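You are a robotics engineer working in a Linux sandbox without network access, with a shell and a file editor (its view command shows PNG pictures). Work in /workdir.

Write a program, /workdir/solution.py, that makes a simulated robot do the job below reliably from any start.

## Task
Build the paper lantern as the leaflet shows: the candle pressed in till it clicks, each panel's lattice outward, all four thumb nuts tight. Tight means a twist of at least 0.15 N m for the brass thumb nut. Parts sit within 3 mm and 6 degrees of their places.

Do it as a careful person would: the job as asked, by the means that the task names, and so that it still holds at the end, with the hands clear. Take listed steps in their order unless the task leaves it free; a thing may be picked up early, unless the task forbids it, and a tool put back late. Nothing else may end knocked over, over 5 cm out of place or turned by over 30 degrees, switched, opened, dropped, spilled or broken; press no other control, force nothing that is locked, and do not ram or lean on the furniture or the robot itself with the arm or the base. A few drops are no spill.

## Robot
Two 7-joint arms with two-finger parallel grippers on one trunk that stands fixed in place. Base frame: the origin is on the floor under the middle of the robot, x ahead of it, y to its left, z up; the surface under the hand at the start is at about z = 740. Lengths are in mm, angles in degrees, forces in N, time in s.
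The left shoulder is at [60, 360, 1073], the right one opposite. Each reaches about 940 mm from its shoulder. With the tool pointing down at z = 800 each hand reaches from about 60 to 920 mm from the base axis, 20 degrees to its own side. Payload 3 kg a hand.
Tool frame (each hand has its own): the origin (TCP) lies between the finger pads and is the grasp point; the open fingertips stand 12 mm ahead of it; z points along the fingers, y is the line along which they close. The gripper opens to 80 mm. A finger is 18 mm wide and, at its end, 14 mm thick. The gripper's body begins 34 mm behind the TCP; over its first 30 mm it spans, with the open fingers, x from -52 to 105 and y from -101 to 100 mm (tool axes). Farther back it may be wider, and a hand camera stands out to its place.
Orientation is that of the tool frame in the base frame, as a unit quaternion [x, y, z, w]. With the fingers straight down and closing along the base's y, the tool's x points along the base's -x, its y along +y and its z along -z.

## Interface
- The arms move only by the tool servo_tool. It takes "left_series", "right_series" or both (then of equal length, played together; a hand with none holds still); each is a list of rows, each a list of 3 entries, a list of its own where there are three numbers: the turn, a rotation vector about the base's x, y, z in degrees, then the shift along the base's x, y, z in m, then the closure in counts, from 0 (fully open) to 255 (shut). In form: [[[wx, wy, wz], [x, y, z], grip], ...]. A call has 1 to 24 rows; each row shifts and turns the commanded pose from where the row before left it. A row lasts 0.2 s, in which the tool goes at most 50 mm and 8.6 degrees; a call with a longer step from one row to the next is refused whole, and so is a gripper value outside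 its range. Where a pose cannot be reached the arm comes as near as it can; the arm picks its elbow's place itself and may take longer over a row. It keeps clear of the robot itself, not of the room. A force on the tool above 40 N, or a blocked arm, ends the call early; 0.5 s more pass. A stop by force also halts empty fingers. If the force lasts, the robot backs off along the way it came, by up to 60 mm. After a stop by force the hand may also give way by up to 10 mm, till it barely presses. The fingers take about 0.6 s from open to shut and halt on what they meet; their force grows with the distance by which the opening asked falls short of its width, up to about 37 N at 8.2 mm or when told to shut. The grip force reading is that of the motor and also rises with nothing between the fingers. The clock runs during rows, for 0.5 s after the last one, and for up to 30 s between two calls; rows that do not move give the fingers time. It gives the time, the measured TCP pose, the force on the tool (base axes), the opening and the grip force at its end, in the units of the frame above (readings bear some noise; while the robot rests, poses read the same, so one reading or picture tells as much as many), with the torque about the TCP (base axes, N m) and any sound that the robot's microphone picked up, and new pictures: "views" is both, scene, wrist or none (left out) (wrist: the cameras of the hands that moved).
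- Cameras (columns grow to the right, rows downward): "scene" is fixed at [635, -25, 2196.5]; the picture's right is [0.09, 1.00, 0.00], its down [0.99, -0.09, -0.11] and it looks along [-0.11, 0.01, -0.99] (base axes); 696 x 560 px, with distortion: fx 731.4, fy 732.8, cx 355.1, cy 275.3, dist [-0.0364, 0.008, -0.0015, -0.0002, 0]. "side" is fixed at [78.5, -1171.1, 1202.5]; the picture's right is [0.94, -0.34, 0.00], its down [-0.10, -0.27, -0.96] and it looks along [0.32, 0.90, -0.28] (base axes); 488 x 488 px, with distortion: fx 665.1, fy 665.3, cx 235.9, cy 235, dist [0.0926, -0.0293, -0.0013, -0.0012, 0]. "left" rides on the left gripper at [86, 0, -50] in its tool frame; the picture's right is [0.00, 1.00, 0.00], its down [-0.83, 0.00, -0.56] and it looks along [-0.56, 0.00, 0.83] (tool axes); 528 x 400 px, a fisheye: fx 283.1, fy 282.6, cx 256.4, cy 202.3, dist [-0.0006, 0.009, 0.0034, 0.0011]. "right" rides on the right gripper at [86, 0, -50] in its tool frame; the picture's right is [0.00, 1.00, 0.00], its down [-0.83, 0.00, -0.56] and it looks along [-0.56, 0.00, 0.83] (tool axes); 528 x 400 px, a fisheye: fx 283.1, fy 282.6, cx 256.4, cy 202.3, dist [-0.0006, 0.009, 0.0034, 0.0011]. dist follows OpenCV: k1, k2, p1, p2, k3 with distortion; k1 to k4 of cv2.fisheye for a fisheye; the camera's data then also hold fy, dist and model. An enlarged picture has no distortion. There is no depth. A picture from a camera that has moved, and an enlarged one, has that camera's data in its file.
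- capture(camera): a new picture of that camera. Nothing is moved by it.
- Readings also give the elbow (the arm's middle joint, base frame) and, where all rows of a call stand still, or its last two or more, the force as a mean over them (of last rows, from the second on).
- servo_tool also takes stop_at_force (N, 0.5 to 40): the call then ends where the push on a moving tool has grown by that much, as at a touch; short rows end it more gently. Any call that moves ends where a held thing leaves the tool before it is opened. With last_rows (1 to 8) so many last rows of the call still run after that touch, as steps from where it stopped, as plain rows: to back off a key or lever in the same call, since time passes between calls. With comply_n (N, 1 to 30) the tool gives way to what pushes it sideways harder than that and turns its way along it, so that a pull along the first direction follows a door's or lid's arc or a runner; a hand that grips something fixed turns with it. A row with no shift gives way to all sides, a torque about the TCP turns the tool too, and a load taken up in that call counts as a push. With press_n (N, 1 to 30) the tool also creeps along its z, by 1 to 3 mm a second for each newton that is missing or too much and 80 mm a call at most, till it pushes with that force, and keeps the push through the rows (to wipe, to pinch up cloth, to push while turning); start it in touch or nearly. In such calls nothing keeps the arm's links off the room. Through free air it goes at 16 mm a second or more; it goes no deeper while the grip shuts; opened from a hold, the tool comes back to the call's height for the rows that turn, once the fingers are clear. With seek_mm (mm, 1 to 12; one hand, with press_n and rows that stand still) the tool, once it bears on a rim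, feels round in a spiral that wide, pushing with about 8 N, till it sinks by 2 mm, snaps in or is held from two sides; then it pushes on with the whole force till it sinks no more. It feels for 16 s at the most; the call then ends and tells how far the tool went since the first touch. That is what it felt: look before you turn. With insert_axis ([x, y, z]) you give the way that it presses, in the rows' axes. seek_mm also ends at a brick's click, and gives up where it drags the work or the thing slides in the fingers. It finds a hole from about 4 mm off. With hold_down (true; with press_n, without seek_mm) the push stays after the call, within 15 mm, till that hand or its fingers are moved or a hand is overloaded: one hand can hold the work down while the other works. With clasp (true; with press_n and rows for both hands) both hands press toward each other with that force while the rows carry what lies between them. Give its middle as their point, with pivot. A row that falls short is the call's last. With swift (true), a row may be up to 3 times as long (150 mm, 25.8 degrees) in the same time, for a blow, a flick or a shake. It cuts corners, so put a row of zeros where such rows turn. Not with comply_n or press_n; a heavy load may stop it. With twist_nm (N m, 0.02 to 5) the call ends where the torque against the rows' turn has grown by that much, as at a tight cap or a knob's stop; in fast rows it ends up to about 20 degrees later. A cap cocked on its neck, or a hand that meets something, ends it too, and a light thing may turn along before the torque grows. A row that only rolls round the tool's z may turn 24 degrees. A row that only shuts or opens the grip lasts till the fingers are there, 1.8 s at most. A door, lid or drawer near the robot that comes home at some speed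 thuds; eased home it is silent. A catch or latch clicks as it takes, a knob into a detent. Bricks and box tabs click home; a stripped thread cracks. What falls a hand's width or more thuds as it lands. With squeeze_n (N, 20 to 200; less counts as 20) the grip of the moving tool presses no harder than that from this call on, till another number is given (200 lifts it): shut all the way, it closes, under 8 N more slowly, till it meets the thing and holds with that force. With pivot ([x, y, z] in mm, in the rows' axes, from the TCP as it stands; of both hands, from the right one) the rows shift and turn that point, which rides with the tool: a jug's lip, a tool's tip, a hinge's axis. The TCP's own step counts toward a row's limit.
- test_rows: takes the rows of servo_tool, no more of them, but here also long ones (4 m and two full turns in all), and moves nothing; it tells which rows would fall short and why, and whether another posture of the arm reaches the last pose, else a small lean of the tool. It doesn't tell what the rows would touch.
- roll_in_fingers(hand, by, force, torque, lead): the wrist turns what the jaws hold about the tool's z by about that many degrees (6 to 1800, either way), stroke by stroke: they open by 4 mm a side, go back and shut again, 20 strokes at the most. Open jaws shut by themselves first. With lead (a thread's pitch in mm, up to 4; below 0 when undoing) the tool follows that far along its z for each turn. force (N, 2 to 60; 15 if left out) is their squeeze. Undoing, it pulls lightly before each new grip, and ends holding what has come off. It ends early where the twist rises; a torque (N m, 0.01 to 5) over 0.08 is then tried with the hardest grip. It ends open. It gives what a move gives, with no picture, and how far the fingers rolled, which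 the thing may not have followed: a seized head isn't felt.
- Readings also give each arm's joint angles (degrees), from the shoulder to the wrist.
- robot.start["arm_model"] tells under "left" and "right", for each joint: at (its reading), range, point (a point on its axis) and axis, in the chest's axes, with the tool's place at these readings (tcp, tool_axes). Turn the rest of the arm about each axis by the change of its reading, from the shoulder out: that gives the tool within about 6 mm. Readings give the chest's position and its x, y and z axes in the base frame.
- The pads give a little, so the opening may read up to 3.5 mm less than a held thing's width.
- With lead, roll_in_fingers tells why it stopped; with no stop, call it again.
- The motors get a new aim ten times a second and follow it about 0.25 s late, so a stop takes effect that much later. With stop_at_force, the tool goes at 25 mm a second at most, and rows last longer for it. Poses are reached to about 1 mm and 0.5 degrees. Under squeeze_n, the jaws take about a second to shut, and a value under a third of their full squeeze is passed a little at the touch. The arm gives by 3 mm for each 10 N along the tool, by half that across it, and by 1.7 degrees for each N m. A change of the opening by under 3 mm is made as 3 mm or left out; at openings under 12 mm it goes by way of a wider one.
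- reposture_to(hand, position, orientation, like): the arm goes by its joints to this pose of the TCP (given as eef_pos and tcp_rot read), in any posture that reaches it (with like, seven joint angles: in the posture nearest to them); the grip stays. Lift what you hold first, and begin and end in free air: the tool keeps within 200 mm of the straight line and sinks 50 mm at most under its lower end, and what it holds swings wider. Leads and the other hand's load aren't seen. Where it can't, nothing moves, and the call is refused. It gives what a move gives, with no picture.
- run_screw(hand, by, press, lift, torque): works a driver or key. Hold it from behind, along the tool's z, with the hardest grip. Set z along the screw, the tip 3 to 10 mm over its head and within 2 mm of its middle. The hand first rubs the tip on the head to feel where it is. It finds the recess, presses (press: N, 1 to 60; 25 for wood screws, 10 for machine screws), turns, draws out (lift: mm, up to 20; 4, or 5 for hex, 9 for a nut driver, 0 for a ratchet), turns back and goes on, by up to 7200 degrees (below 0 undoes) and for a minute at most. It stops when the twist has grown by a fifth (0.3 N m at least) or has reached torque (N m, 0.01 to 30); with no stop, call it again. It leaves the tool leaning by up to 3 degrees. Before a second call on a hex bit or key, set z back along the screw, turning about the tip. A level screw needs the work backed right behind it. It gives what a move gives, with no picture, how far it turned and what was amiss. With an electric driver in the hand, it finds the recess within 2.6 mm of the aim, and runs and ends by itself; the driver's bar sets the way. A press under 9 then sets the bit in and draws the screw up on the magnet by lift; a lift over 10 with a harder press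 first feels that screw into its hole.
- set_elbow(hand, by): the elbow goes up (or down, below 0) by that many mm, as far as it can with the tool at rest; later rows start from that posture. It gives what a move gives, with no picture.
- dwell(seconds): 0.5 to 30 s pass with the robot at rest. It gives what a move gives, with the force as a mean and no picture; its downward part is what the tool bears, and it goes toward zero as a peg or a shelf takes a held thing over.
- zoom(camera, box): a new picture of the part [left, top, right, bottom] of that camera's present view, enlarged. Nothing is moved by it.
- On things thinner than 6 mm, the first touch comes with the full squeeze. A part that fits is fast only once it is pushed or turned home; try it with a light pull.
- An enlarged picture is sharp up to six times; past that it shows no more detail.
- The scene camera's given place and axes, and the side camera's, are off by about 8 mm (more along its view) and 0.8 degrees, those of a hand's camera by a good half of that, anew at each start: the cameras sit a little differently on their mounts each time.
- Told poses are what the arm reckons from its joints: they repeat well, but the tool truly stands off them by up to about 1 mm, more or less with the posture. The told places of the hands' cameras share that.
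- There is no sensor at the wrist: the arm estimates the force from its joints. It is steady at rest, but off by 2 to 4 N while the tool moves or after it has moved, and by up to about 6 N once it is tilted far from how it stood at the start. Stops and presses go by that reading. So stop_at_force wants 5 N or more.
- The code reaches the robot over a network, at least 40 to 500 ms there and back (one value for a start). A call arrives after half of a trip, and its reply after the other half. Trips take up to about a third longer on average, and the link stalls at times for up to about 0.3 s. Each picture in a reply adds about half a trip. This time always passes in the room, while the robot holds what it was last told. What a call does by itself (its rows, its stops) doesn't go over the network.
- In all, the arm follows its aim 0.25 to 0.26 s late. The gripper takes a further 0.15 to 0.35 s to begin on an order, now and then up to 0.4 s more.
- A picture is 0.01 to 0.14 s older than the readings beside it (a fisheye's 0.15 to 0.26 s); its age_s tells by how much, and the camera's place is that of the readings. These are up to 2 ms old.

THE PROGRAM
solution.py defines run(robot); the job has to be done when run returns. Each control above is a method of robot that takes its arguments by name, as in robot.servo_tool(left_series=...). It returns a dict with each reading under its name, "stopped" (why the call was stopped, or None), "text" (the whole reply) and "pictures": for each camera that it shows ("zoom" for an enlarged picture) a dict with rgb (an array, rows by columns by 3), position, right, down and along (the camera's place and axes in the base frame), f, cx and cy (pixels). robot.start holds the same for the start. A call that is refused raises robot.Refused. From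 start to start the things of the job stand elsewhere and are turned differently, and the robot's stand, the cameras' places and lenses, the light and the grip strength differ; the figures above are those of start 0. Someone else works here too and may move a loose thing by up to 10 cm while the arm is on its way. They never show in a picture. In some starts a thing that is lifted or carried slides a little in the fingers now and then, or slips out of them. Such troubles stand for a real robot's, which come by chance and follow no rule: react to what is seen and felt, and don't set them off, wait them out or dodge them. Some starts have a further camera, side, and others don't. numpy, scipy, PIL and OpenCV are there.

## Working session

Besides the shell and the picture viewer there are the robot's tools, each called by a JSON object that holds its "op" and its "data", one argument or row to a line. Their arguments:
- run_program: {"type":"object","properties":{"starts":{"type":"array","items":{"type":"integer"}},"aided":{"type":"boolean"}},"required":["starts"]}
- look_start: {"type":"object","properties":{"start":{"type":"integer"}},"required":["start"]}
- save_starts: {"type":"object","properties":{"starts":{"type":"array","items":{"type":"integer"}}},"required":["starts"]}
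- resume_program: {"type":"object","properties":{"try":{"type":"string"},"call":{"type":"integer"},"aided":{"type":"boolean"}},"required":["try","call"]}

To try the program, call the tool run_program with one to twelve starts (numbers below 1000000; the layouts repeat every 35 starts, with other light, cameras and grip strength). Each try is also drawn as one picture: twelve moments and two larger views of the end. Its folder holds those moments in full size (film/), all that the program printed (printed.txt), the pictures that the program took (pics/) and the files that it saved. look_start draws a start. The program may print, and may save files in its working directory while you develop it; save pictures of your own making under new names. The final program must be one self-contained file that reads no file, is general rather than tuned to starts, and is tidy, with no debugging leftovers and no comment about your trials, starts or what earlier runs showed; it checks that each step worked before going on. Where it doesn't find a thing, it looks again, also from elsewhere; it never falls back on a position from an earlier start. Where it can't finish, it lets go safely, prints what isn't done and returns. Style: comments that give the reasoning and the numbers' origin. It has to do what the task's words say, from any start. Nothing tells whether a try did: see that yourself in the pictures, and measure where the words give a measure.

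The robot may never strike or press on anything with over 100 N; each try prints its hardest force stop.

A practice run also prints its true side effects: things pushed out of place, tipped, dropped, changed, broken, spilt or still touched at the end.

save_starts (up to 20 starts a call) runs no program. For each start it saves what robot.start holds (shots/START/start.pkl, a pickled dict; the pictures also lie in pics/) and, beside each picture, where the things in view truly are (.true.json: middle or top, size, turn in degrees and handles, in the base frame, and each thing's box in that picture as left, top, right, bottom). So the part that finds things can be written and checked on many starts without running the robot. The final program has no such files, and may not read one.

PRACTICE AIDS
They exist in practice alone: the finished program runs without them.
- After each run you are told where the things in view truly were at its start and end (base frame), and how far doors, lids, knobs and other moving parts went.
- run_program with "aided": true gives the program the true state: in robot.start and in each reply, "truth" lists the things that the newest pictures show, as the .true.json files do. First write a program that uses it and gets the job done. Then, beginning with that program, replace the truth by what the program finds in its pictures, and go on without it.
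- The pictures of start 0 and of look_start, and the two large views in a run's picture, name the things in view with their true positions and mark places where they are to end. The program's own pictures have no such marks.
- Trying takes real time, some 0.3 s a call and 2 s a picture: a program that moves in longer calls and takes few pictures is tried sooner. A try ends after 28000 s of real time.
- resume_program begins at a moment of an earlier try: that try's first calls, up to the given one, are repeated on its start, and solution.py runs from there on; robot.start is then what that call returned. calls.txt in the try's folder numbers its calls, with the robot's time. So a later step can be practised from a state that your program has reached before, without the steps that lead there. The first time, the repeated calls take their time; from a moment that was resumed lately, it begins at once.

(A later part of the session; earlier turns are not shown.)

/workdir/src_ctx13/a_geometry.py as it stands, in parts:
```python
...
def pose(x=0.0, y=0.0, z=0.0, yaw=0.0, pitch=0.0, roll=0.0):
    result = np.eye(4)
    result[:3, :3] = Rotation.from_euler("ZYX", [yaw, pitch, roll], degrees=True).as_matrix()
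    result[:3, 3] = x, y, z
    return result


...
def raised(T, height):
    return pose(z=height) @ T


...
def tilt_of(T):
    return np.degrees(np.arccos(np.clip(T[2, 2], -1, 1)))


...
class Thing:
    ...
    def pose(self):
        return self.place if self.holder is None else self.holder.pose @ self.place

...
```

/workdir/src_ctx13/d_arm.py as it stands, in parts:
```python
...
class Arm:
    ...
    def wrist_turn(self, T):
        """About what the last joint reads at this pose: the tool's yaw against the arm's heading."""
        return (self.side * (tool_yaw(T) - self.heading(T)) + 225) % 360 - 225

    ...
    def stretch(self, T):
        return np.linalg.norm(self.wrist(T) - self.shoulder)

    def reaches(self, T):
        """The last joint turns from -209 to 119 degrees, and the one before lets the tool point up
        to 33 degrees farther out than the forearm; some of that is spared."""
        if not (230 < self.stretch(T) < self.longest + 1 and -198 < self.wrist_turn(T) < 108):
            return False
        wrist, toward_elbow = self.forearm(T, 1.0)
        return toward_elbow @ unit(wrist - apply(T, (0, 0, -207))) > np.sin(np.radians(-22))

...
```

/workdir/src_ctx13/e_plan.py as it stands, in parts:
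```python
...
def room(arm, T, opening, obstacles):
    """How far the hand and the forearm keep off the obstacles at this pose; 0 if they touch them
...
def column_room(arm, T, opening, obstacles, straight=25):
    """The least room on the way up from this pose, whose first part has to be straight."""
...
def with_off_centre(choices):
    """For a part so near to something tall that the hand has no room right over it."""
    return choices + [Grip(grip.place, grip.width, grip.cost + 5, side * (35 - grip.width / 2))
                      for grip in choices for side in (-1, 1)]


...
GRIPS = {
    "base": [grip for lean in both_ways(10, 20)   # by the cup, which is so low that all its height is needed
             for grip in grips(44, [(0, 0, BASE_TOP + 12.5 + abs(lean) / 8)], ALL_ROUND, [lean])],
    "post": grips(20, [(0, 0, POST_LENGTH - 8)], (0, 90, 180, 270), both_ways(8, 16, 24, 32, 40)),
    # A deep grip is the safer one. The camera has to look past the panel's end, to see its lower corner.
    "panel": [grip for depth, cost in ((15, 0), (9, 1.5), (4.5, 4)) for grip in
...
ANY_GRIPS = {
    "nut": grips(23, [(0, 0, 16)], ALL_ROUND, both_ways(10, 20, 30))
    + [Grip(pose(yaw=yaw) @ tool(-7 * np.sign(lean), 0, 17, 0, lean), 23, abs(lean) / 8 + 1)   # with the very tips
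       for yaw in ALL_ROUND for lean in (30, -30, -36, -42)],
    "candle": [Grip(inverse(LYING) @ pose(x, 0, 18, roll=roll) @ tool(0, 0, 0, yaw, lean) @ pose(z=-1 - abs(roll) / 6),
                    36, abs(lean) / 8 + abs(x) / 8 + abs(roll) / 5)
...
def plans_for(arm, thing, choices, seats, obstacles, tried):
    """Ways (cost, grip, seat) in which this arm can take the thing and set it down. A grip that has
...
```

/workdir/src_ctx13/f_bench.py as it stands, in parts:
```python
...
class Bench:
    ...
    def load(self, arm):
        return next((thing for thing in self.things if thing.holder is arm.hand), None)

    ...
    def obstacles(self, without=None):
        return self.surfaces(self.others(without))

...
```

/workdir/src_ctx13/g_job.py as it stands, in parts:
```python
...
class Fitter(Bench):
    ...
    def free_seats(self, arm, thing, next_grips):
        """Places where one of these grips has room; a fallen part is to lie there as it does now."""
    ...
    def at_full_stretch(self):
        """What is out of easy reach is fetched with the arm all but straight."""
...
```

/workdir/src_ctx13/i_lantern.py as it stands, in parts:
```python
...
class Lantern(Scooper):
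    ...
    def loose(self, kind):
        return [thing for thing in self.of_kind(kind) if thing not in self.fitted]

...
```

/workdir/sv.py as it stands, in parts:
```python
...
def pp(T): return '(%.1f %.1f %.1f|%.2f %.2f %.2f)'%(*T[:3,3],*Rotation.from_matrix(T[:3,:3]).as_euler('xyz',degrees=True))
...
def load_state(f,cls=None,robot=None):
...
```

```bash
cd /workdir && cat src/g_job.py
```

```text
# ---------------------------------------------------------------------------------------------
# Taking a part and setting it down
# ---------------------------------------------------------------------------------------------

# Over its grip, where the hand stops to measure a part. A large one is checked again from close by.
HOVER = {"base": 150, "candle": 70, "post": 60, "panel": 60, "frame": 120, "nut": 70}
# How a part may lie in the fingers other than planned, along and about the tool's axes.
IN_HAND = {"base": (1.5, 0.5, 1, 1, 1, 3), "candle": (2, 0.4, 2, 0.5, 3, 0.5), "post": (2, 0.4, 1.5, 0.3, 2, 0.3),
           "panel": (0.7, 0.7, 0.3, 0.4, 0.5, 0.1), "frame": (1, 1, 1, 1, 1, 1), "nut": (1.5, 0.5, 1.5, 0, 0, 0)}
# With no more than this left to go, a part is in and may be let go.
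# A nut that has caught its thread has some 5 mm to go, one on the stud's tip 7.
NEARLY_HOME = {"candle": 3, "post": 7, "panel": 20, "frame": 5, "nut": 6}
# Between these, a part may be standing on the rim of its hole, or a nut on the stud's tip.
ON_THE_RIM = {"candle": (3, 11), "post": (14, 20), "nut": (6, 10)}
# Where a part is tried when it doesn't go in at the measured place.
NUDGES = [(0, 0), (0, 0), (1, 0), (-1, 0), (0, 1), (0, -1)]


class NoWay(Setback):
    """No grip takes a part from where it is to where it belongs."""


class Lost(Setback):
    """A part has left the fingers."""


class Regrip(Setback):
    """A part lies in the fingers so that it had better be put back and taken anew."""


class GiveUp(Exception):
    """The job cannot be finished."""


class Fitter(Bench):
    def __init__(self, robot):
        super().__init__(robot)
        self.work_spot, self.way_made = None, False
        self.grip = self.origin = None   # of the part that was taken last
        self.tried = []

    def vacant(self, kind, places, holder):
        """Seats at those of these places in the holder that no other such part takes up."""
        seats = [Seat(place, holder) for place in places]
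        return lambda arm, thing: [seat for seat in seats if all(
            distance(seat.pose, other.pose) > 30 for other in self.of_kind(kind) if other.holder is holder and other is not thing)]

    def plan(self, things, choices, seats):
        """The best arm, thing, grip and seat. seats: gives the seats for an arm and a thing."""
        plans = []
        for thing in things:
            obstacles = self.obstacles(thing)
            for arm in self.arms:
                if np.linalg.norm(thing.pose[:2, 3] - arm.shoulder[:2]) < 950:
                    plans += [(*plan, arm, thing)
                              for plan in plans_for(arm, thing, choices, seats(arm, thing), obstacles, self.tried)]
        for _, grip, seat, arm, thing in sorted(plans, key=lambda plan: plan[0])[:12]:
            start, end, kind = thing.pose @ grip.start, seat.pose @ grip.place, thing.kind
            lifted, lined_up = raised(start, self.lift(thing)), raised(end, seat.heights(kind)[0])
            coming = route(arm, arm.aim, arm.pulled_in(raised(start, HOVER[kind])), grip.opening, self.obstacles())
            going = route(arm, lifted, lined_up, grip.width, self.obstacles(thing), thing, grip.place)
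            if coming and going and self.use(arm).would_follow(coming, [start], going, [raised(end, -4)]):
                return arm, thing, grip, seat
        raise NoWay(f"no grip takes the {things[0].kind} to its place")

    def lift(self, thing):
        """How far a part has to rise to be free of what it stands in."""
        return LINE_UP[thing.kind][0] if thing.sits_in(self.base) else 25

    def inspect(self, arm, thing):
        """Measures a part from where the hand is; tells whether it is there."""
        view = arm.zoom(thing.corners(), 14)
        if not self.measure([view], thing):
            return False
        if thing.kind == "post" and thing.holder:
            turn = groove_turn([view], thing, self.things)
            if turn is None:
                turn = self.look_over(arm, thing, groove_turn, [(turn, 1000, 86) for turn in (0, -90, 80)])
            thing.turn_round(turn)
        return True

    def look_over(self, arm, thing, judge, lookouts):
        """Looks at a part from one place after another till the views tell which way round it is."""
        views = []
        for lookout in lookouts:
            self.go(arm, arm.lookout(thing.middle(), *lookout))
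            views = views * (thing.kind == "post") + [arm.zoom(thing.corners(), 14)]   # a post shows two faces at a time
            if not self.measure(views[-1:], thing):
                self.find_again(arm, thing)
                views = []
            turn = judge(views, thing, self.things)
            if turn is not None:
                return turn
        raise Setback(f"the views don't tell which way round the {thing.kind} is")

    def approach(self, things, choices, seats):
        """Brings a hand over one of the things, till the picture from there agrees with the plan."""
        measured, unseen = None, []
        for _ in range(6):
            arm, thing, grip, seat = self.plan(things, choices, seats)
            kind, planned = thing.kind, thing.pose
            arm.open_to(grip.opening)
            hover = arm.pulled_in(raised(planned @ grip.start, HOVER[kind]))
            if np.linalg.norm(hover[:3, 3] - arm.aim[:3, 3]) > 10 or np.abs(turn_between(hover, arm.aim)).max() > 8:
                self.go(arm, hover)
            elif measured is thing:
                return arm, thing, grip, seat
            if not self.inspect(arm, thing):
                unseen.append(thing)
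                if unseen.count(thing) == 3 and kind != "base":
                    self.miss(thing)
                    break
                self.find_again(arm, thing)
                if kind == "candle":   # its wick has to be looked for anew
                    raise Setback("the candle has been moved")
                continue
            measured = thing
            if distance(planned, thing.pose) < 2 and np.abs(turn_between(planned, thing.pose)).max() < 5:
                return arm, thing, grip, seat
        raise Setback(f"the {kind} doesn't stay where it is seen")

    def grasp(self, arm, thing, grip):
        """Shuts the fingers on a part; gives the way out. One that leans is approached and drawn
        along its own lean, or it would drag its stand."""
        kind, target = thing.kind, thing.pose @ grip.start
        axis = thing.pose[:3, 2] if thing.holder else unit((0, 0, 1) - target[2, 1] * target[:3, 1])
        arm.steer_to(pose(*22 * axis) @ target, tolerance=0.7)
        if HOVER[kind] > 100 and not self.measure([arm.zoom(thing.corners())], thing, 3, 0.3):
            raise Setback(f"the {kind} is no longer where it was measured")
        if arm.feel_along(target[:3, 3] - arm.hand.pose[:3, 3], 8, 8):
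            raise Setback(f"the fingers met something on their way to the {kind}")
        arm.open_to(0, squeeze_n=25 if kind == "candle" else 200)   # wax is spared the full grip
        if abs(arm.opening - grip.width) > 3.5:
            arm.open_to(grip.opening)
            raise Setback(f"the fingers closed to {arm.opening} mm, not on the {kind}")
        return axis

    def take(self, things, choices, seats):
        """Picks one of the things up; gives the arm, the thing and its seat."""
        arm, thing, grip, seat = self.approach(things, choices, seats)
        target, height = thing.pose @ grip.start, self.lift(thing)
        self.tried.append((arm, thing, grip))
        axis = self.grasp(arm, thing, grip)
        self.grip, self.origin = grip, Seat(thing.home if thing.holder else thing.place, thing.holder)
        thing.aloft, thing.seats = False, [near for near in (seat, self.origin) if near.holder]
        # The pads centre the part between them and square it; along them it stays as it stood.
        offset = apply(inverse(target), arm.hand.pose[:3, 3]) * [1, 0, 1]
        thing.holder, thing.place = arm.hand, pose(*-offset) @ inverse(grip.place)
        gripped_at = arm.aim
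        arm.travel(line(gripped_at, pose(*height * axis) @ gripped_at, 8))
        middle = thing.middle()
        if thing.kind != "panel" and not (self.gauge_load(arm, thing) and middle[2] - thing.middle()[2] < 5):
            self.check_hold(arm)
            arm.feel_along(gripped_at[:3, 3] - arm.aim[:3, 3], 6)
            self.release(arm, thing, self.origin)
            raise Setback(f"the {thing.kind} did not lie in the fingers as it should")
        return arm, thing, seat

    def aimed(self, seat):
        """The seat, shifted and turned with the posts around it, which have play in their sockets."""
        tops = np.array([apply(post.place, (0, 0, POST_LENGTH))[:2] for post in self.posts_at(seat)])
        if not len(tops):
            return seat.pose
        places = PITCH * np.sign(tops)
        a, b = places - places.mean(0), tops - tops.mean(0)
        turn = np.degrees(np.arctan2((a[:, 0] * b[:, 1] - a[:, 1] * b[:, 0]).sum(), (a * b).sum()))
        return self.base.pose @ pose(*(tops - places).mean(0)) @ turned(seat.place, turn)

    def posts_at(self, seat):
        return [post for post in self.of_kind("post")
                if post.holder is seat.holder is self.base and distance(post.pose, seat.pose) < 95]

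    def look_across(self, arm, nut, sight):
        """One view hardly tells how far off a stud is, and the nut has to meet it within 1.5 mm.
        This is a second, from a quarter turn round; the nut has moved since, so it is masked."""
        start = arm.aim
        aside = min((turned(start, turn) for turn in (90, -90)), key=lambda T: abs(arm.wrist_turn(T) + 45))
        arm.travel(line(start, aside))
        view = arm.zoom(sight)
        view.screens.append(Thing("hand", nut.pose, solids=[drum(HAND, 18, (-1, 4)), drum(HAND, 27, (3, 18.5))]))
        arm.travel(line(aside, start))
        return view

    def find_stud(self, views, post, frame):
        """A stud has 1.5 mm of play in the frame's hole, and bright streaks that pass for edges,
        so it is tried all round. Puts the post's model right under it."""
        hole = min((frame.pose @ pose(PITCH * i, PITCH * j) for i, j in CORNERS), key=lambda T: distance(T, post.pose))
        best = (0.0, post.pose)
        for offset in [(0, 0), *1.2 * np.array(CORNERS)]:
            stud = Thing("stud", pose(*hole[:2, 3] + offset, post.pose[2, 3], yaw_of(post.pose)))
            share = fit(views, [(stud, (0.7, 0.7, 0, 0, 0, 0))], self.others(post), 2)[0]
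            best = max(best, (share, stud.pose), key=lambda entry: entry[0])
        post.pose = best[1]
        return best[0] > SEEN

    def line_up(self, arm, thing, seat):
        """Measures the held part and its seat in the same picture, so that the camera's errors
        cancel; tells for each of the two whether it is seen."""
        kind, holder, posts = thing.kind, seat.holder, self.posts_at(seat)
        # A panel shows badly here, and so does what the camera sees level, in shade against the
        # room: these have been gauged before.
        gauged = kind == "panel" or (arm.aim @ MOUNT)[2, 2] > -0.35
        if kind == "panel" and posts:
            sight = np.concatenate([apply(post.pose, [(14 * i, 14 * j, z) for i, j in CORNERS for z in (100, STUD_TOP)])
                                    for post in posts])
        else:
            sight = np.r_[thing.corners(), apply(seat.pose, [(28 * i, 28 * j, 0) for i, j in CORNERS])]
        views = [self.look_across(arm, thing, sight)] if kind == "nut" else []
        views.append(arm.zoom(sight))
        if kind == "post" and not gauged:
            self.gauge(views, arm, thing)
        loose = posts + [frame for frame in self.of_kind("frame") if frame.holder is holder and frame is not thing]
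        before = [(part, part.place) for part in (thing, holder, *loose)]
        for part in (holder, *loose):
            part.settle()
        unknowns = [(holder, (2, 2, 2 if len(views) > 1 else 0.4, 0, 0, 1))] + [(part, PLAY[part.kind]) for part in loose]
        if not gauged:
            unknowns.append((thing, IN_HAND[kind], arm.hand.pose))
        # What has play of its own would mislead, where the holder's edges show well enough.
        parts = [thing, holder] + [part for part in self.group(holder)[1:] if "candle" != part.kind and kind != "post"]
        shares = dict(zip(parts, fit(views, unknowns, self.things, 4, parts)))
        held = shares[thing] > SEEN or (gauged and kind != "panel")
        there = max(shares[part] for part in posts or [holder]) > SEEN
        if kind == "nut":
            there = shares[loose[-1]] > 0.45 and self.find_stud(views, *loose)
        holder.settle()
        for part, place in before:
            if not (held if part is thing else there):
                part.place = place
        return held, there

    def gauge(self, views, arm, thing):
        """Fits a part to how it lies in the fingers, where it may have turned or slid down; gives
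        the share of its edges that the views show, or 0 if that is too little."""
        start, best = thing.pose, (0.0, thing.pose)
        wide = np.maximum(IN_HAND[thing.kind], (4, 0, 4, 0, 4 * (thing.kind != "nut"), 0))
        tries = [(0, IN_HAND[thing.kind], 3), (0, wide, 12)]
        for slide, freedom, span in tries + [(slide, wide, 5) for slide in (7, 14, 21) if thing.kind in SLIDERS]:
            thing.pose = raised(start, -slide)
            share = fit(views, [(thing, freedom, arm.hand.pose)], self.things, span)[0]
            if share > max(SEEN, best[0] + 0.04):
                best = share, thing.pose
            if best[0] > (0.96 if thing.kind in SLIDERS else 0.85):
                break
        thing.pose = best[1]
        return best[0]

    def gauge_load(self, arm, thing):
        """Takes the pictures for that. A panel is tried both ways round as well."""
        views = [arm.zoom(np.r_[thing.corners(), thing.corners() - (0, 0, 18 * (thing.kind in SLIDERS))])]
        if thing.kind != "panel":
            return self.gauge(views, arm, thing)
        end = 54 * np.sign(apply(inverse(thing.pose), views[0].camera[:3, 3])[0])   # its lower edge is seen end on
        views.append(arm.zoom(apply(thing.pose, [(end, -6, -18), (end, 6, -18), (end, 0, 60), (1.1 * end, 0, 0)])))
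        share, place = self.gauge(views, arm, thing), thing.place
        if share < 0.92:
            thing.place = place @ pose(yaw=180)
            if self.gauge(views, arm, thing) > share + 0.12:
                self.origin.turn_round(180)
                raise Regrip("the panel's lattice is on its other face")
            thing.place = place
        return share

    def show_to_camera(self, arm, thing, seat):
        """Gauges a part against the bare table, where it shows well."""
        over, obstacles = raised(seat.pose @ inverse(thing.place), 190), self.obstacles(thing)
        if thing.kind == "panel":
            seen = apply(thing.place, [(x, y, z) for x in (-60, 60) for y in (-12, 12) for z in (0, 40, 80)])
< truncated lines 269-303 >
....35 if seat.holder and height == heights[-1] else 1.2)
        else:
            if self.push_home(arm, thing, seat, target) and arm.reply["stopped"] and self.holds(arm):
                return True
        self.check_hold(arm)
        blocked = "forearm" in (arm.reply["stopped"] or "")
        arm.travel(line(arm.aim, raised(arm.aim, target[2, 3] + heights[0] - arm.hand.pose[2, 3]), 8))
        if blocked:
            raise Regrip(f"the {arm.name} forearm has no room at the {kind}'s place")
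        return False

    def push_home(self, arm, thing, seat, target):
        """Lowers a part that has been lined up till it bears; tells whether it is in its seat then."""
        kind = thing.kind

        def left(force=6):
            return arm.sink_to(raised(target, -5), force) - 5

        gap = left()
        if not seat.in_lantern:
            return gap < 6
        if kind == "candle" and gap > NEARLY_HOME[kind] and not arm.clicked:
            gap = left(16)   # its chamfer guides it in; if it has only slid in the fingers, this may click it in
        elif kind != "nut" and 4 < gap < LINE_UP[kind][-1] - 9:   # it has entered, but rubs
            gap = left(10)
        if kind == "candle" and arm.clicked:
            return True
        if kind in ON_THE_RIM and ON_THE_RIM[kind][0] < gap < ON_THE_RIM[kind][1] and self.holds(arm):
            gap = self.feel_around(arm, thing, left)
        return gap < NEARLY_HOME[kind]

    def feel_around(self, arm, thing, left):
        """Tries a part all round, in steps so small that they do no harm if it has entered after all."""
        start, axes = arm.aim, pose(yaw=tool_yaw(arm.aim))[:3, :2]
        for step in ((-1.5, 0), (1.5, 0), (0, 1.5), (0, -1.5), (0, 0)):
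            arm.travel([raised(arm.aim, 2.5), raised(pose(*axes @ step) @ start, 2.5)])
            gap = left(12 if thing.kind == "candle" else 6)
            if gap < ON_THE_RIM[thing.kind][0]:
                break
        return gap

    def holds(self, arm):
        """A post that has slid may hang by its stud."""
        least = 2.5 if self.load(arm).kind == "post" else self.grip.width - 3.5
        return arm.opening > least and "left the tool" not in (arm.reply["stopped"] or "")

    def check_hold(self, arm):
        thing = self.load(arm)
        if thing is not None and not self.holds(arm):
            raise Lost(f"the {thing.kind} has slipped from the fingers")

    def put(self, arm, thing, seat):
        """Sets the held part into its seat, or else back where it came from."""
        for goal in (seat, self.origin):
            for count, nudge in enumerate(NUDGES):
                try:
                    done = self.lower(arm, thing, goal, nudge, count > 0)
                except Lost:
                    raise
                except Setback as setback:
                    self.check_hold(arm)
                    print("Setback:", setback)
                    self.rise_clear(arm)
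                    if isinstance(setback, Regrip) and goal is not self.origin:
                        break
                    continue
                if done and goal is seat:
                    return
                if done:
                    self.release(arm, thing, goal)
                    raise Setback(f"the {thing.kind} doesn't go into its place")
        raise GiveUp(f"the {thing.kind} goes neither into its place nor back")

    def release(self, arm, thing, seat):
        thing.sit(seat)
        arm.open_to(self.grip.opening)
        self.rise(arm, HOVER[thing.kind])

    def rise_clear(self, arm):
        """Straight up, till the hand and what it holds are over everything."""
        load = self.load(arm)
        lowest = arm.aim[2, 3] - 35 if load is None else load.corners()[:, 2].min()
        if lowest < CLEAR_HEIGHT - 5:
            self.rise(arm, CLEAR_HEIGHT - lowest)

    def rise(self, arm, height):
        arm.travel([arm.pulled_in(T) for T in line(arm.aim, raised(arm.aim, height), 15)])

    def carry(self, things, choices, seats):
        arm, thing, seat = self.take(things, choices, seats)
        self.put(arm, thing, seat)
        self.release(arm, thing, seat)
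        return arm, thing, seat

    # ---- Making room

    def clearance(self, without):
        """From each cell to the table's edge or to the nearest clutter, low thing and tall thing."""
        gaps = {True: [], False: []}
        for thing in self.others(without):
            gaps[bool(thing.corners()[:, 2].max() > TABLE + 50)].append(self.gap_to(thing))
        far = [np.full(GRID.shape[:2], 999.0)]
        return (ndimage.distance_transform_edt(self.table) * CELL,
                np.min(gaps[False] + far, 0), np.min(gaps[True] + far, 0))

    def free_spots(self, arm, thing):
        """Places on the table in easy reach and clear of the work spot, with their costs, from near to far."""
        edge, low, tall = self.clearance(thing)
        size = np.linalg.norm(np.ptp(thing.corners()[:, :2], axis=0)) / 2
        reach = np.linalg.norm(GRID - arm.shoulder[:2], axis=-1)
        fine = ((np.minimum(edge, low) > max(70, size + 15)) & (tall > 110) & (reach > 380) & (reach < 640)
                & ~cells_near(self.work_spot[:2, 3], 240))
        costs = np.where(fine, np.linalg.norm(GRID - thing.pose[:2, 3], axis=-1) / 300 + 60 / (1 + low) + 200 / (1 + tall), np.inf)
        while costs.min() < np.inf:
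            cell = np.unravel_index(costs.argmin(), costs.shape)
            yield pose(*GRID[cell], TABLE), costs[cell]
            costs[cells_near(GRID[cell], 70)] = np.inf

    def free_seats(self, arm, thing, next_grips):
        """Places where one of these grips has room; a fallen part is to lie there as it does now."""
        obstacles, seats = self.obstacles(thing), []
        rests = [pose(pitch=90) @ pose(yaw=yaw) for yaw in (0, 90, 180, 270)] + RESTING[thing.kind] * (thing.kind != "post")
        model = Thing(thing.kind, max(rests, key=lambda T: T[2, :3] @ thing.pose[2, :3]))
        model.settle()
        rest = pose(*-model.middle()[:2], -TABLE) @ model.place
        for spot, cost in self.free_spots(arm, thing):
            if tilt_of(rest) == 0:
                places = [spot @ pose(yaw=yaw_of(thing.pose) + arm.heading(spot) - arm.heading(thing.pose)) @ rest]
            else:
                places = [spot @ pose(yaw=arm.heading(spot) + turn) @ rest for turn in (-90, 0, 90, 180)]
            seats += [Seat(place, cost=cost) for place in places
                      if any(column_room(arm, place @ grip.place, grip.opening, obstacles) > 1.5 for grip in next_grips)]
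            if len(seats) >= 6:
                break
        return seats

    def tilted_seats(self, arm, thing):
        return [TiltedSeat(spot @ tool(0, 0, 0, arm.heading(spot) + turn, lean), cost=cost)
                for spot, cost in islice(self.free_spots(arm, thing), 5) for turn in range(0, 360, 45) for lean in TIPPING]

    @contextmanager
    def at_full_stretch(self):
        """What is out of easy reach is fetched with the arm all but straight."""
        for arm in self.arms:
            arm.longest = FULL_STRETCH
        try:
            yield
        finally:
            for arm in self.arms:
                arm.longest = EASY_STRETCH

    def move_aside(self, things, next_grips=None):
        """Takes one of these parts, which all lie alike, to where it can be taken with one of these
        grips, or else with one for fitting it."""
        thing = things[0]
        fallen = thing.kind == "nut" and tilt_of(thing.pose) > 45
        choices = grips_as_it_lies(thing, both_ways(15, 30)) if fallen else ANY_GRIPS[thing.kind]
        seats = partial(self.free_seats, next_grips=next_grips or GRIPS[thing.kind])
        try:
            self.carry(things, choices, seats)
        except NoWay:
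            with self.at_full_stretch():
                self.carry(things, with_off_centre(choices), seats)

    def tip_up(self, nut):
        """Turns a fallen nut by most of a quarter turn toward upright, and lets it drop the rest.
        One on its side has to be taken from its closed end for that."""
        choices = [grip for grip in grips_as_it_lies(nut, TIPPING) if tilt_of(nut.pose) > 135 or grip.place[2, 2] < 0]
        try:
            self.carry([nut], choices, self.tilted_seats)
            self.miss(nut)
        except NoWay:
            self.move_aside([nut], choices)

    def access(self, thing):
        """The most room that any grip on the candle or a nut will have when its turn comes."""
        staying = ("post stand", "panel stand") + (("post", "panel", "frame") if thing.kind == "candle" else ())
        obstacles = self.surfaces([other for other in self.things if other.kind in staying])
        arm = self.nearest_arm(thing.pose)
        with self.at_full_stretch():
            return max(column_room(arm, thing.pose @ grip.start, grip.opening, obstacles)
                       for grip in with_off_centre(ANY_GRIPS[thing.kind]))

    def make_way(self):
        """Where the post stand keeps the hands off a small part, it is slid aside by one of its
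        posts: just once, and by less than the 50 mm that it may end out of place."""
        stand, = self.of_kind("post stand")
        cramped = [thing for thing in self.of_kind("candle") + self.of_kind("nut")
                   if distance(thing.pose, stand.pose) < 220 and self.access(thing) < 2]
        start, neighbours, best = stand.pose, self.obstacles(stand), (2, None)
        for shift in [start[:3, :2] @ step for step in ((40, 0), (-40, 0), (0, 40), (0, -40))] if cramped else []:
            stand.pose = pose(*shift) @ start
            merit = min([load_room(stand, stand.pose, neighbours)] + [self.access(thing) for thing in cramped])
            best = max(best, (merit, shift), key=lambda entry: entry[0])
        stand.pose = start
        if best[1] is not None and distance(start, stand.home) < 10:
            self.drag(stand, best[1])
        self.way_made = True

    def drag(self, holder, shift):
        """Slides a stand or the lantern over the table by a post or the frame. Held on its trailing
        side it cannot tip over, and a post that is pushed with a pad's face cannot tip in the fingers."""
        options, around = [], self.obstacles(holder)
        for handle in [thing for thing in self.group(holder) if thing.kind in ("post", "frame")]:
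            obstacles = self.obstacles(handle)
            for arm, grip in product(self.arms, GRIPS[handle.kind]):
                start = handle.pose @ grip.place
                least = (column_room(arm, start, grip.opening, obstacles)
                         and column_room(arm, pose(*shift) @ start, grip.opening, around))
                ahead, facing = unit(shift) @ (start - holder.pose)[:3, 3], abs(unit(shift) @ start[:3, 1])
                if least and (ahead < -20 or facing > 0.9):
                    options.append((grip.cost + 5 / (1 + least) + ahead / 60 - 4 * facing
                                    + abs(arm.wrist_turn(start) + 40) / 200, arm, handle, grip))
        if not options:
            raise NoWay(f"no grip slides the {holder.kind} aside")
        _, arm, handle, grip = min(options, key=lambda option: option[0])
        self.use(arm).open_to(grip.opening)
        self.go(arm, arm.pulled_in(raised(handle.pose @ grip.place, HOVER[handle.kind])))
        if not self.measure([arm.zoom(handle.corners(), 14)], handle):
            self.find_again(arm, holder)
            raise Setback(f"the {holder.kind} has been moved")
        self.grasp(arm, handle, grip)
        start = arm.hand.pose
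        arm.move(pose(*shift) @ arm.aim, 4, stop_at_force=15)
        holder.pose = pose(*(arm.hand.pose - start)[:2, 3]) @ holder.pose
        arm.open_to(grip.opening)
        self.rise(arm, HOVER[handle.kind])
        self.find_again(arm, holder)

    def draw_lantern_off(self, thing):
        """Away from a part that has fallen so near to it that the hand has no room, as far as it is free to go."""
        obstacles = self.surfaces([other for other in self.others(self.base) if other is not thing])
        edge, points = ndimage.distance_transform_edt(self.table) * CELL, apply(thing.pose, thing.edge_points)
        near = load_room(self.base, self.base.pose, points)
        options = []
        for heading in range(0, 360, 15) if near < 130 else []:
            for length in range(10, 150, 10):
                shift = pose(yaw=heading)[:3, 0] * length
                place = pose(*shift) @ self.base.pose
                gain = load_room(self.base, place, points) - near
                farther = distance(place, pose(*thing.middle())) > distance(self.base.pose, pose(*thing.middle()))
                if not (farther and gain >= 0 and load_room(self.base, place, obstacles) > 4
                        and edge[cell_at(place[:3, 3])] > 95 and place[0, 3] > 340):
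                    break
                options += [(gain - length / 5, shift)] * int(gain > 40)
        for _, shift in sorted(options, key=lambda option: -option[0])[:8]:
            with suppress(NoWay):
                self.drag(self.base, shift)
                self.miss(thing)
                return
        raise NoWay(f"the {thing.kind} lies where no hand gets at it")

    def choose_work_spot(self, stuck):
        """Where both arms reach all corners of the lantern with upright tools and the hands have
        room beside the stands, near the base and with few small parts in the way. stuck: those
        that can't be moved yet."""
        gaps = [ndimage.distance_transform_edt(self.table) * CELL - 115, GRID[..., 0] - 420]
        gaps += [650 - np.linalg.norm(GRID - arm.shoulder[:2], axis=-1) for arm in self.arms]
        gaps += [self.gap_to(thing) - 170 for thing in self.things if thing.kind in ("post stand", "panel stand", "frame")]
        for nut in self.of_kind("nut"):   # to fetch a far one, the forearm has to lie low
            arm = self.nearest_arm(nut.pose)
            if distance(nut.pose, pose(*arm.shoulder)) > 840:
                gaps.append(np.abs((GRID - arm.shoulder[:2]) @ (arm.outward(nut.pose)[::-1] * [1, -1])) - 200)
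        merit = np.minimum(np.min(gaps, 0), 10) - np.linalg.norm(GRID - self.base.pose[:2, 3], axis=-1) / 50
        for thing in self.of_kind("nut") + self.of_kind("candle"):
            gap = self.gap_to(thing)
            merit -= (gap < 120) * (1000 if thing in stuck else 8) + (gap < 170) * 8
        spot = pose(*GRID[np.unravel_index(merit.argmax(), merit.shape)], TABLE)
        # The last joint lacks a sixth of a full turn. With the base square to the arm that brings
        # the panels, that gap falls between two sides of the lantern.
        heading = self.nearest_arm(self.of_kind("panel stand")[0].pose).heading(spot)
        yaw = yaw_of(self.base.pose)
        return spot @ pose(yaw=yaw + (heading - yaw + 45) % 90 - 45)
```

```bash
cd /workdir && sed -n 524,533p runs/058_start108/log.txt | cut -c1-200; tail -5 runs/058_start108/calls.txt; cat > /tmp/d1.py <<'E'
import sys; sys.path.insert(0,'/workdir')
from sv import *
b=load_state('runs/058_start108/step602.pkl')
for t in b.things: print(t.kind,pp(t.pose))
nut=b.loose('nut')[0]; arm=b.arms[0] if b.arms[0].name=='right' else b.arms[1]
obs=b.obstacles(nut)
print(len(b.clutter), b.clutter[np.linalg.norm(b.clutter[:,:2]-nut.pose[:2,3],axis=1)<150].shape)
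with b.at_full_stretch():
    R=[]
    for g in with_off_centre(ANY_GRIPS['nut']):
        T=nut.pose@g.start
        if arm.reaches(T): R.append((round(column_room(arm,T,g.opening,obs),1),round(room(arm,T,g.opening,obs),1),arm.reaches(raised(T,25)),round(arm.stretch(T)),round(arm.wrist_turn(T)),round(tilt_of(T)),g.opening))
    for r in sorted(R)[::-1][:14]: print(r)
    seats=b.free_seats(arm,nut,GRIPS['nut']); print([pp(s.pose) for s in seats])
    print(len(plans_for(arm,nut,with_off_centre(ANY_GRIPS['nut']),seats,obs,[])))
E
python3 /tmp/d1.py
```

```text
 602   1417     fit 1 nut:1.00 frame:1.00 | base(1.5 -0.8 -0.5|0.0 0.0 0.0) nut(-1.6 -1.8 -0.5|0.0 0.0 0.0) 
 602   1417 joints [ 30  18  24 107  -9  57  -7] [-18 -30 -11 140  -6  69 -25]
 602   1417 > fit_nut 
 602   1417   !! plan no grip takes the nut to its place
 602   1417   > move_aside  
 602   1417     !! plan no grip takes the nut to its place
 602   1417     !! plan no grip takes the nut to its place
 602   1417   > draw_lantern_off  nut(919.5 -243.5 740.0|-6.5 0.0 0.0)
 602   1417     !! draw_lantern_off the nut lies where no hand gets at it
 602   1417 joints [ 30  18  24 107  -9  57  -7] [-18 -30 -11 140  -6  69 -25]
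599 1413.8 s servo_tool
600 1414.7 s servo_tool
601 1416.6 s servo_tool
602 1416.7 s zoom
603 1451.8 s servo_tool
base (444.2 49.0 740.0|0.00 0.00 -39.25)
post stand (696.3 -252.0 740.0|0.00 0.00 -19.47)
post (452.9 -35.7 770.0|0.00 0.00 51.48)
post (436.2 133.9 770.0|0.00 0.00 -127.48)
post (528.7 57.5 770.0|0.00 0.00 140.75)
post (359.5 40.2 770.0|0.00 0.00 -38.66)
panel stand (705.5 138.0 740.0|0.00 0.00 -89.23)
panel (406.3 2.5 770.0|-0.28 0.00 -39.41)
panel (490.7 11.1 770.0|-0.18 0.00 50.53)
panel (482.2 95.5 770.0|0.45 0.00 140.70)
panel (397.8 87.0 770.0|0.26 0.00 -129.61)
frame (443.9 48.4 900.0|0.00 0.00 -39.15)
candle (444.2 49.0 772.5|0.00 0.00 155.75)
nut (453.0 -35.4 914.0|0.00 0.00 -39.25)
nut (360.1 40.9 914.0|0.00 0.00 80.75)
nut (436.6 133.2 914.0|0.00 0.00 80.75)
nut (919.5 -243.5 740.0|0.00 0.00 -6.47)
3243 (346, 3)
(np.float64(0.7), np.float64(0.7), np.True_, 711, -45, 150, 80.0)
(0.0, 0.0, np.True_, 716, -45, 150, 80.0)
(0.0, 0.0, np.True_, 715, 43, 150, 80.0)
(0.0, 0.0, np.True_, 715, -31, 150, 37)
(0.0, 0.0, np.True_, 715, -135, 138, 37)
(0.0, 0.0, np.True_, 715, -137, 150, 80.0)
(0.0, 0.0, np.True_, 714, 29, 150, 37)
(0.0, 0.0, np.True_, 714, -16, 150, 37)
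(0.0, 0.0, np.True_, 714, -17, 150, 80.0)
(0.0, 0.0, np.True_, 714, -151, 150, 37)
(0.0, 0.0, np.True_, 714, -196, 150, 37)
(0.0, 0.0, np.True_, 714, -197, 150, 80.0)
(0.0, 0.0, np.True_, 713, 16, 150, 80.0)
(0.0, 0.0, np.True_, 713, 14, 150, 37)
['(690.0 -470.0 740.0|0.00 0.00 -24.09)', '(670.0 -540.0 740.0|0.00 0.00 -30.63)', '(620.0 -490.0 740.0|0.00 0.00 -27.26)', '(645.0 -610.0 740.0|0.00 0.00 -37.33)', '(640.0 -420.0 740.0|0.00 0.00 -20.09)', '(595.0 -560.0 740.0|0.00 0.00 -34.69)']
6
```

View /workdir/runs/058_start108/film.png

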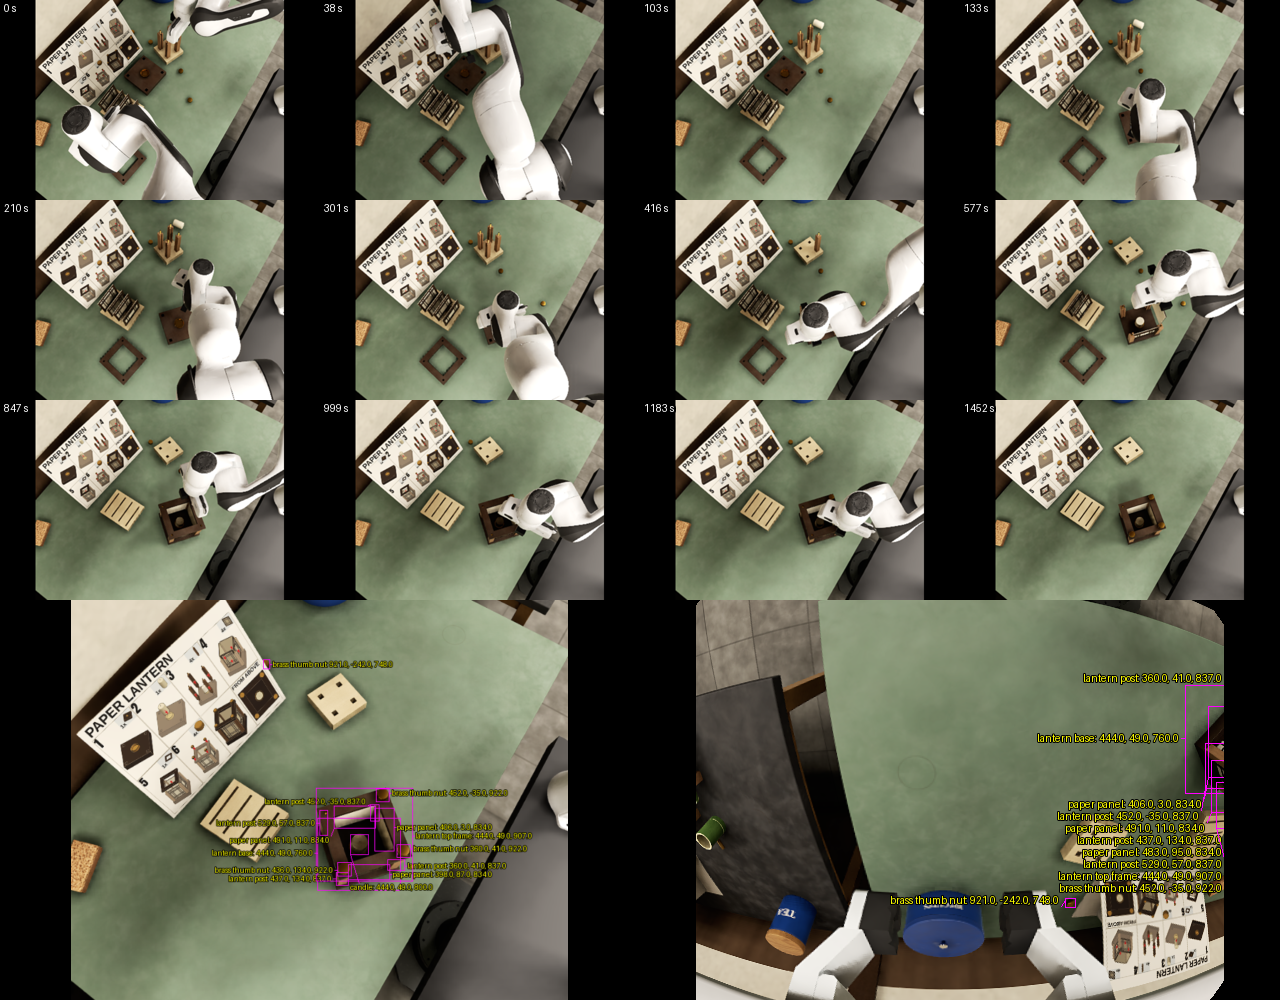

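```bash
cd /workdir && sed -n 1,160p src/f_bench.py; cat >> /tmp/d1.py <<'E'
import cv2
S=3; im=np.full((600,600,3),255,np.uint8)
def px(p): return (int(300-(p[1]-nut.pose[1,3])*1.5),int(300-(p[0]-nut.pose[0,3])*1.5))
for p in sorted(b.clutter.tolist(),key=lambda p:p[2]): cv2.circle(im,px(p),3,(int(255-(p[2]-740)),0,int(min(255,(p[2]-740)*1.2))),-1)
cv2.circle(im,px(nut.pose[:2,3]),18,(0,150,0),2)
c=b.clutter[np.linalg.norm(b.clutter[:,:2]-nut.pose[:2,3],axis=1)<75]; 
top={}
for p in c: top[(p[0],p[1])]=max(top.get((p[0],p[1]),0),p[2]-740)
print(sorted((int(k[0]),int(k[1]),int(v)) for k,v in top.items()))
cv2.imwrite('/tmp/c.png',im)
E
python3 /tmp/d1.py | tail -1; ls runs/058_start108/pics | head -30 | tr '\n' ' '
```

```text
# ---------------------------------------------------------------------------------------------
# What is where on the table
# ---------------------------------------------------------------------------------------------

ON_TABLE = (5, 5, 0.4, 0, 0, 4)   # a single picture tells heights less well than the arm does
# How far a part may be off its place in what holds it, along and about its own axes.
PLAY = {"post": (0.5, 0.5, 0, 0.5, 0.5, 2), "panel": (2, 0.5, 0, 2, 0, 1), "frame": (1, 1, 0, 0, 0, 1),
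        "candle": (1, 1, 0, 1, 1, 0), "nut": (0.5, 0.5, 0, 0, 0, 0)}
# The ways in which a part can come to lie.
RESTING = {"base": [pose()], "frame": [pose()], "candle": [pose(pitch=90), pose()], "post": [pose(pitch=90), pose()],
           "panel": [pose(roll=90), pose(), pose(pitch=90)], "nut": [pose(), pose(roll=180), pose(pitch=90)]}
LARGE = ("base", "frame", "post stand", "panel stand")
SEEN = 0.55   # the share of its edges that a part shows where it truly is; a wrong place gives 0.3 or less
SURE = 0.8    # with this share, no better place need be looked for


class Bench:
    """The parts, the room around them, and the arms' ways through it."""

    def __init__(self, robot):
        self.robot = robot
        self.arms = [Arm(robot, "right"), Arm(robot, "left")]
        self.things = []
        self.heights = np.zeros(GRID.shape[:2])      # of whatever else stands on the table, cell by cell
        self.clutter = np.empty((0, 3))              # its surface
        self.table = np.ones(GRID.shape[:2], bool)   # the cells that are bare, or bear one of the things
        self.bare = self.table.copy()                # those that no view shows as anything but bare
        self.field = self.table.copy()               # the cells where the middle of a part may be
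        self.overview = []
        self.base = None
        self.calibrated = self.surveyed = False

    def of_kind(self, kind):
        return [thing for thing in self.things if thing.kind == kind]

    def group(self, thing):
        return [thing] + [other for other in self.things if other.sits_in(thing)]

    def others(self, thing):
        return [other for other in self.things if other is not thing and not other.sits_in(thing)]

    def load(self, arm):
        return next((thing for thing in self.things if thing.holder is arm.hand), None)

    def surfaces(self, things):
        return np.concatenate([self.clutter] + [apply(thing.pose, solid.surface) for thing in things for solid in thing.solids])

    def obstacles(self, without=None):
        return self.surfaces(self.others(without))

    # ---- Ways

    def go(self, arm, goal):
        """An arm that falls short gets a better posture and a second try."""
        if not arm.stuck:
            try:
                return self.go_by_rows(arm, goal)
            except Setback:
                if not arm.stuck:
                    raise
        self.unwind(arm)
        return self.go_by_rows(arm, goal)

    def go_by_rows(self, arm, goal):
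        if np.linalg.norm(goal[:3, 3] - arm.aim[:3, 3]) < 6 and np.linalg.norm(turn_between(goal, arm.aim)) < 4:
            return
        load = self.load(arm)
        grip = None if load is None else inverse(load.place)
        opening = max(arm.opening, 80 * (1 - arm.closure / 255))
        way = route(arm, arm.aim, goal, opening, self.obstacles(arm.hand), load, grip)
        if way is None:
            raise Setback(f"the {arm.name} arm has no clear way")
        arm.travel(way)

    def unwind(self, arm):
        """By its joints to its parking place. It begins high up, as the tool may sink by 50 mm."""
        lowest = CLEAR_HEIGHT + 50 + (35 if self.load(arm) is None else 130)
        if arm.aim[2, 3] < lowest:
            arm.follow([arm.pulled_in(T) for T in line(arm.aim, raised(arm.aim, lowest + 40 - arm.aim[2, 3]), 20)])
            arm.aim = arm.hand.pose
        if arm.aim[2, 3] < lowest:
            raise Setback(f"the {arm.name} arm can't rise")
        arm.reposture(raised(arm.parking, max(lowest - arm.parking[2, 3], 0)))

    def park(self, arm):
        self.go(arm, arm.parking)
        if arm.wound_up():
            self.unwind(arm)

    def use(self, arm):
        for other in self.arms:
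            if other is not arm:
                self.park(other)
        return arm

    def nearest_arm(self, T):
        return min(self.arms, key=lambda arm: np.linalg.norm(T[:2, 3] - arm.shoulder[:2]))

    # ---- Looking around

    def look_around(self, shift=0):
        """Wide views of all the table from high up: each hand looks at its own side, into the
        distance and at the middle."""
        views = []
        for arm in self.arms:
            self.use(arm)
            for x, y, lean in ((560, 290, -20), (740, 230, 0), (630, 50, -20)):
                self.go(arm, arm.pulled_in(tool(x - shift, (y + shift) * arm.side, 1200, lean=lean)))
                views.append(arm.look())
        return views

    def chart(self, smallest):
        """Whatever the overview shows neither as table nor as a known thing, and at least this wide,
        is foreign."""
        green, shown = [], []
        for view in self.overview:
            rows, columns, seen = view.look_up(grid_at(TABLE), view.uncovered(self.things))
            green.append(seen & (view.materials[rows, columns, GREEN] > 0.5))
            shown.append(seen)
        bare = np.any(green, 0)
        self.bare = bare & (np.sum(green, 0) == np.sum(shown, 0))
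        shown = np.any(shown, 0)
        foreign = ndimage.binary_opening(shown & ~bare, np.ones([int(smallest / CELL)] * 2))
        near_things = np.any([self.gap_to(thing) < 30 for thing in self.things], 0)
        patches = ndimage.label(ndimage.binary_opening(bare, np.ones((5, 5))))[0]
        top = np.argwhere(patches == 1 + np.bincount(patches.ravel(), minlength=2)[1:].argmax())
        top = self.filled(top) & ~foreign
        self.table = top & (shown | near_things)
        if smallest > 60:   # wider than the small parts, which may be yet to find
            self.field = ndimage.binary_erosion(top, iterations=4)
        # Neither shadows, nor nuts, nor the floor before the table are in the way.
        self.raise_clutter(ndimage.binary_opening(foreign, np.ones((10, 10))) & (np.cumsum(bare, 0) > 10))

    def raise_clutter(self, cells):
        """The height of what covers these cells isn't seen. The leaflet, the one thing over 280 mm
        wide, rises from its near edge at 60 degrees and to 280 mm; the rest is taken to be like it,
        but 90 mm high at its edge."""
        rows = np.arange(len(GRID))[:, None]
        heights = 90 + 1.75 * CELL * (rows - np.maximum.accumulate(rows * ~cells, 0))
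        leaflet = ndimage.binary_opening(cells, np.ones((16, 56)))
        columns = np.flatnonzero(leaflet.any(0))[12:-12]
        if len(columns):
            edge = np.polyval(np.polyfit(columns, cells[:, columns].argmax(0), 1), np.arange(cells.shape[1]))
            heights = np.where(ndimage.binary_dilation(leaflet, iterations=20), 30 + 1.75 * CELL * (rows - edge).clip(0), heights)
        self.heights = np.minimum(heights, 280) * cells
        heights = self.heights[::3, ::3]
        inner = ndimage.minimum_filter(heights, 3)
        self.clutter = np.concatenate([grid_at(TABLE + z)[::3, ::3][(heights >= z) & (inner < z + 20)]
                                       for z in range(10, 290, 20)])

    @staticmethod
    def filled(cells):
        """The cells within the convex outline of these."""
        outline = cv2.convexHull(np.round(cells[:, ::-1]).astype(np.int32).copy())
        return cv2.fillConvexPoly(np.zeros(GRID.shape[:2], np.uint8), outline, 1) > 0

    def gap_to(self, thing):
        """From each cell to the thing's outline, as seen from above."""
        return ndimage.distance_transform_edt(~self.filled((thing.corners()[:, :2] - GRID[0, 0]) / CELL)) * CELL

[(875, -185, 110), (890, -200, 150), (890, -185, 150), (905, -200, 170), (905, -185, 170), (905, -170, 170), (920, -200, 190), (920, -185, 190), (920, -170, 190), (935, -200, 230), (935, -185, 230), (950, -200, 250), (950, -185, 250), (965, -200, 270), (965, -185, 270), (980, -200, 270)]
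000_left.json 000_left.png 000_right.json 000_right.png 000_scene.json 000_scene.png 000_side.json 000_side.png 004_right.json 004_right.png 006_right.json 006_right.png 008_right.json 008_right.png 012_left.json 012_left.png 015_left.json 015_left.png 017_left.json 017_left.png 021_zoom.json 021_zoom.png 024_zoom.json 024_zoom.png 026_zoom.json 026_zoom.png 029_zoom.json 029_zoom.png 031_zoom.json 031_zoom.png 
```

```bash
cd /workdir && python3 - <<'E'
import json,glob
for f in sorted(glob.glob('shots/3/pics/*.true.json'))[:4]:
    d=json.load(open(f)); d=d if isinstance(d,list) else d.get('things',d)
    print(f,[ (t.get('name'),t.get('middle') or t.get('top'),t.get('size')) for t in d if not any(k in t.get('name','') for k in ('post','panel','nut','frame','candle','base'))])
E
ls runs/058_start108/pics | wc -l; python3 mont.py /tmp/m.png 3 420 runs/058_start108/pics/006_right.png runs/058_start108/pics/008_right.png runs/058_start108/pics/000_side.png; sed -n 200,413p src/f_bench.py | grep -n "def " 
```

```text
shots/3/pics/000_left.true.json []
shots/3/pics/000_right.true.json []
shots/3/pics/000_scene.true.json []
shots/3/pics/000_side.true.json []
254
10:    def calibrate(self, arm):
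29:    def measure(self, views, thing, span=6, least=SEEN):
59:    def spot(self, views, thing, where):
81:    def add(self, thing, *contents):
93:    def find_anywhere(self, thing):
99:    def find_again(self, arm, thing):
119:    def miss(self, thing):
126:    def missing(self):
129:    def views_from(self, lookouts, sight=None):
139:    def surprise(self, view, things, kind):
154:    def close_views(self, middle, sight):
158:    def clashes(self, thing):
165:    def identify(self, thing):
183:    def look_for(self, thing):
```

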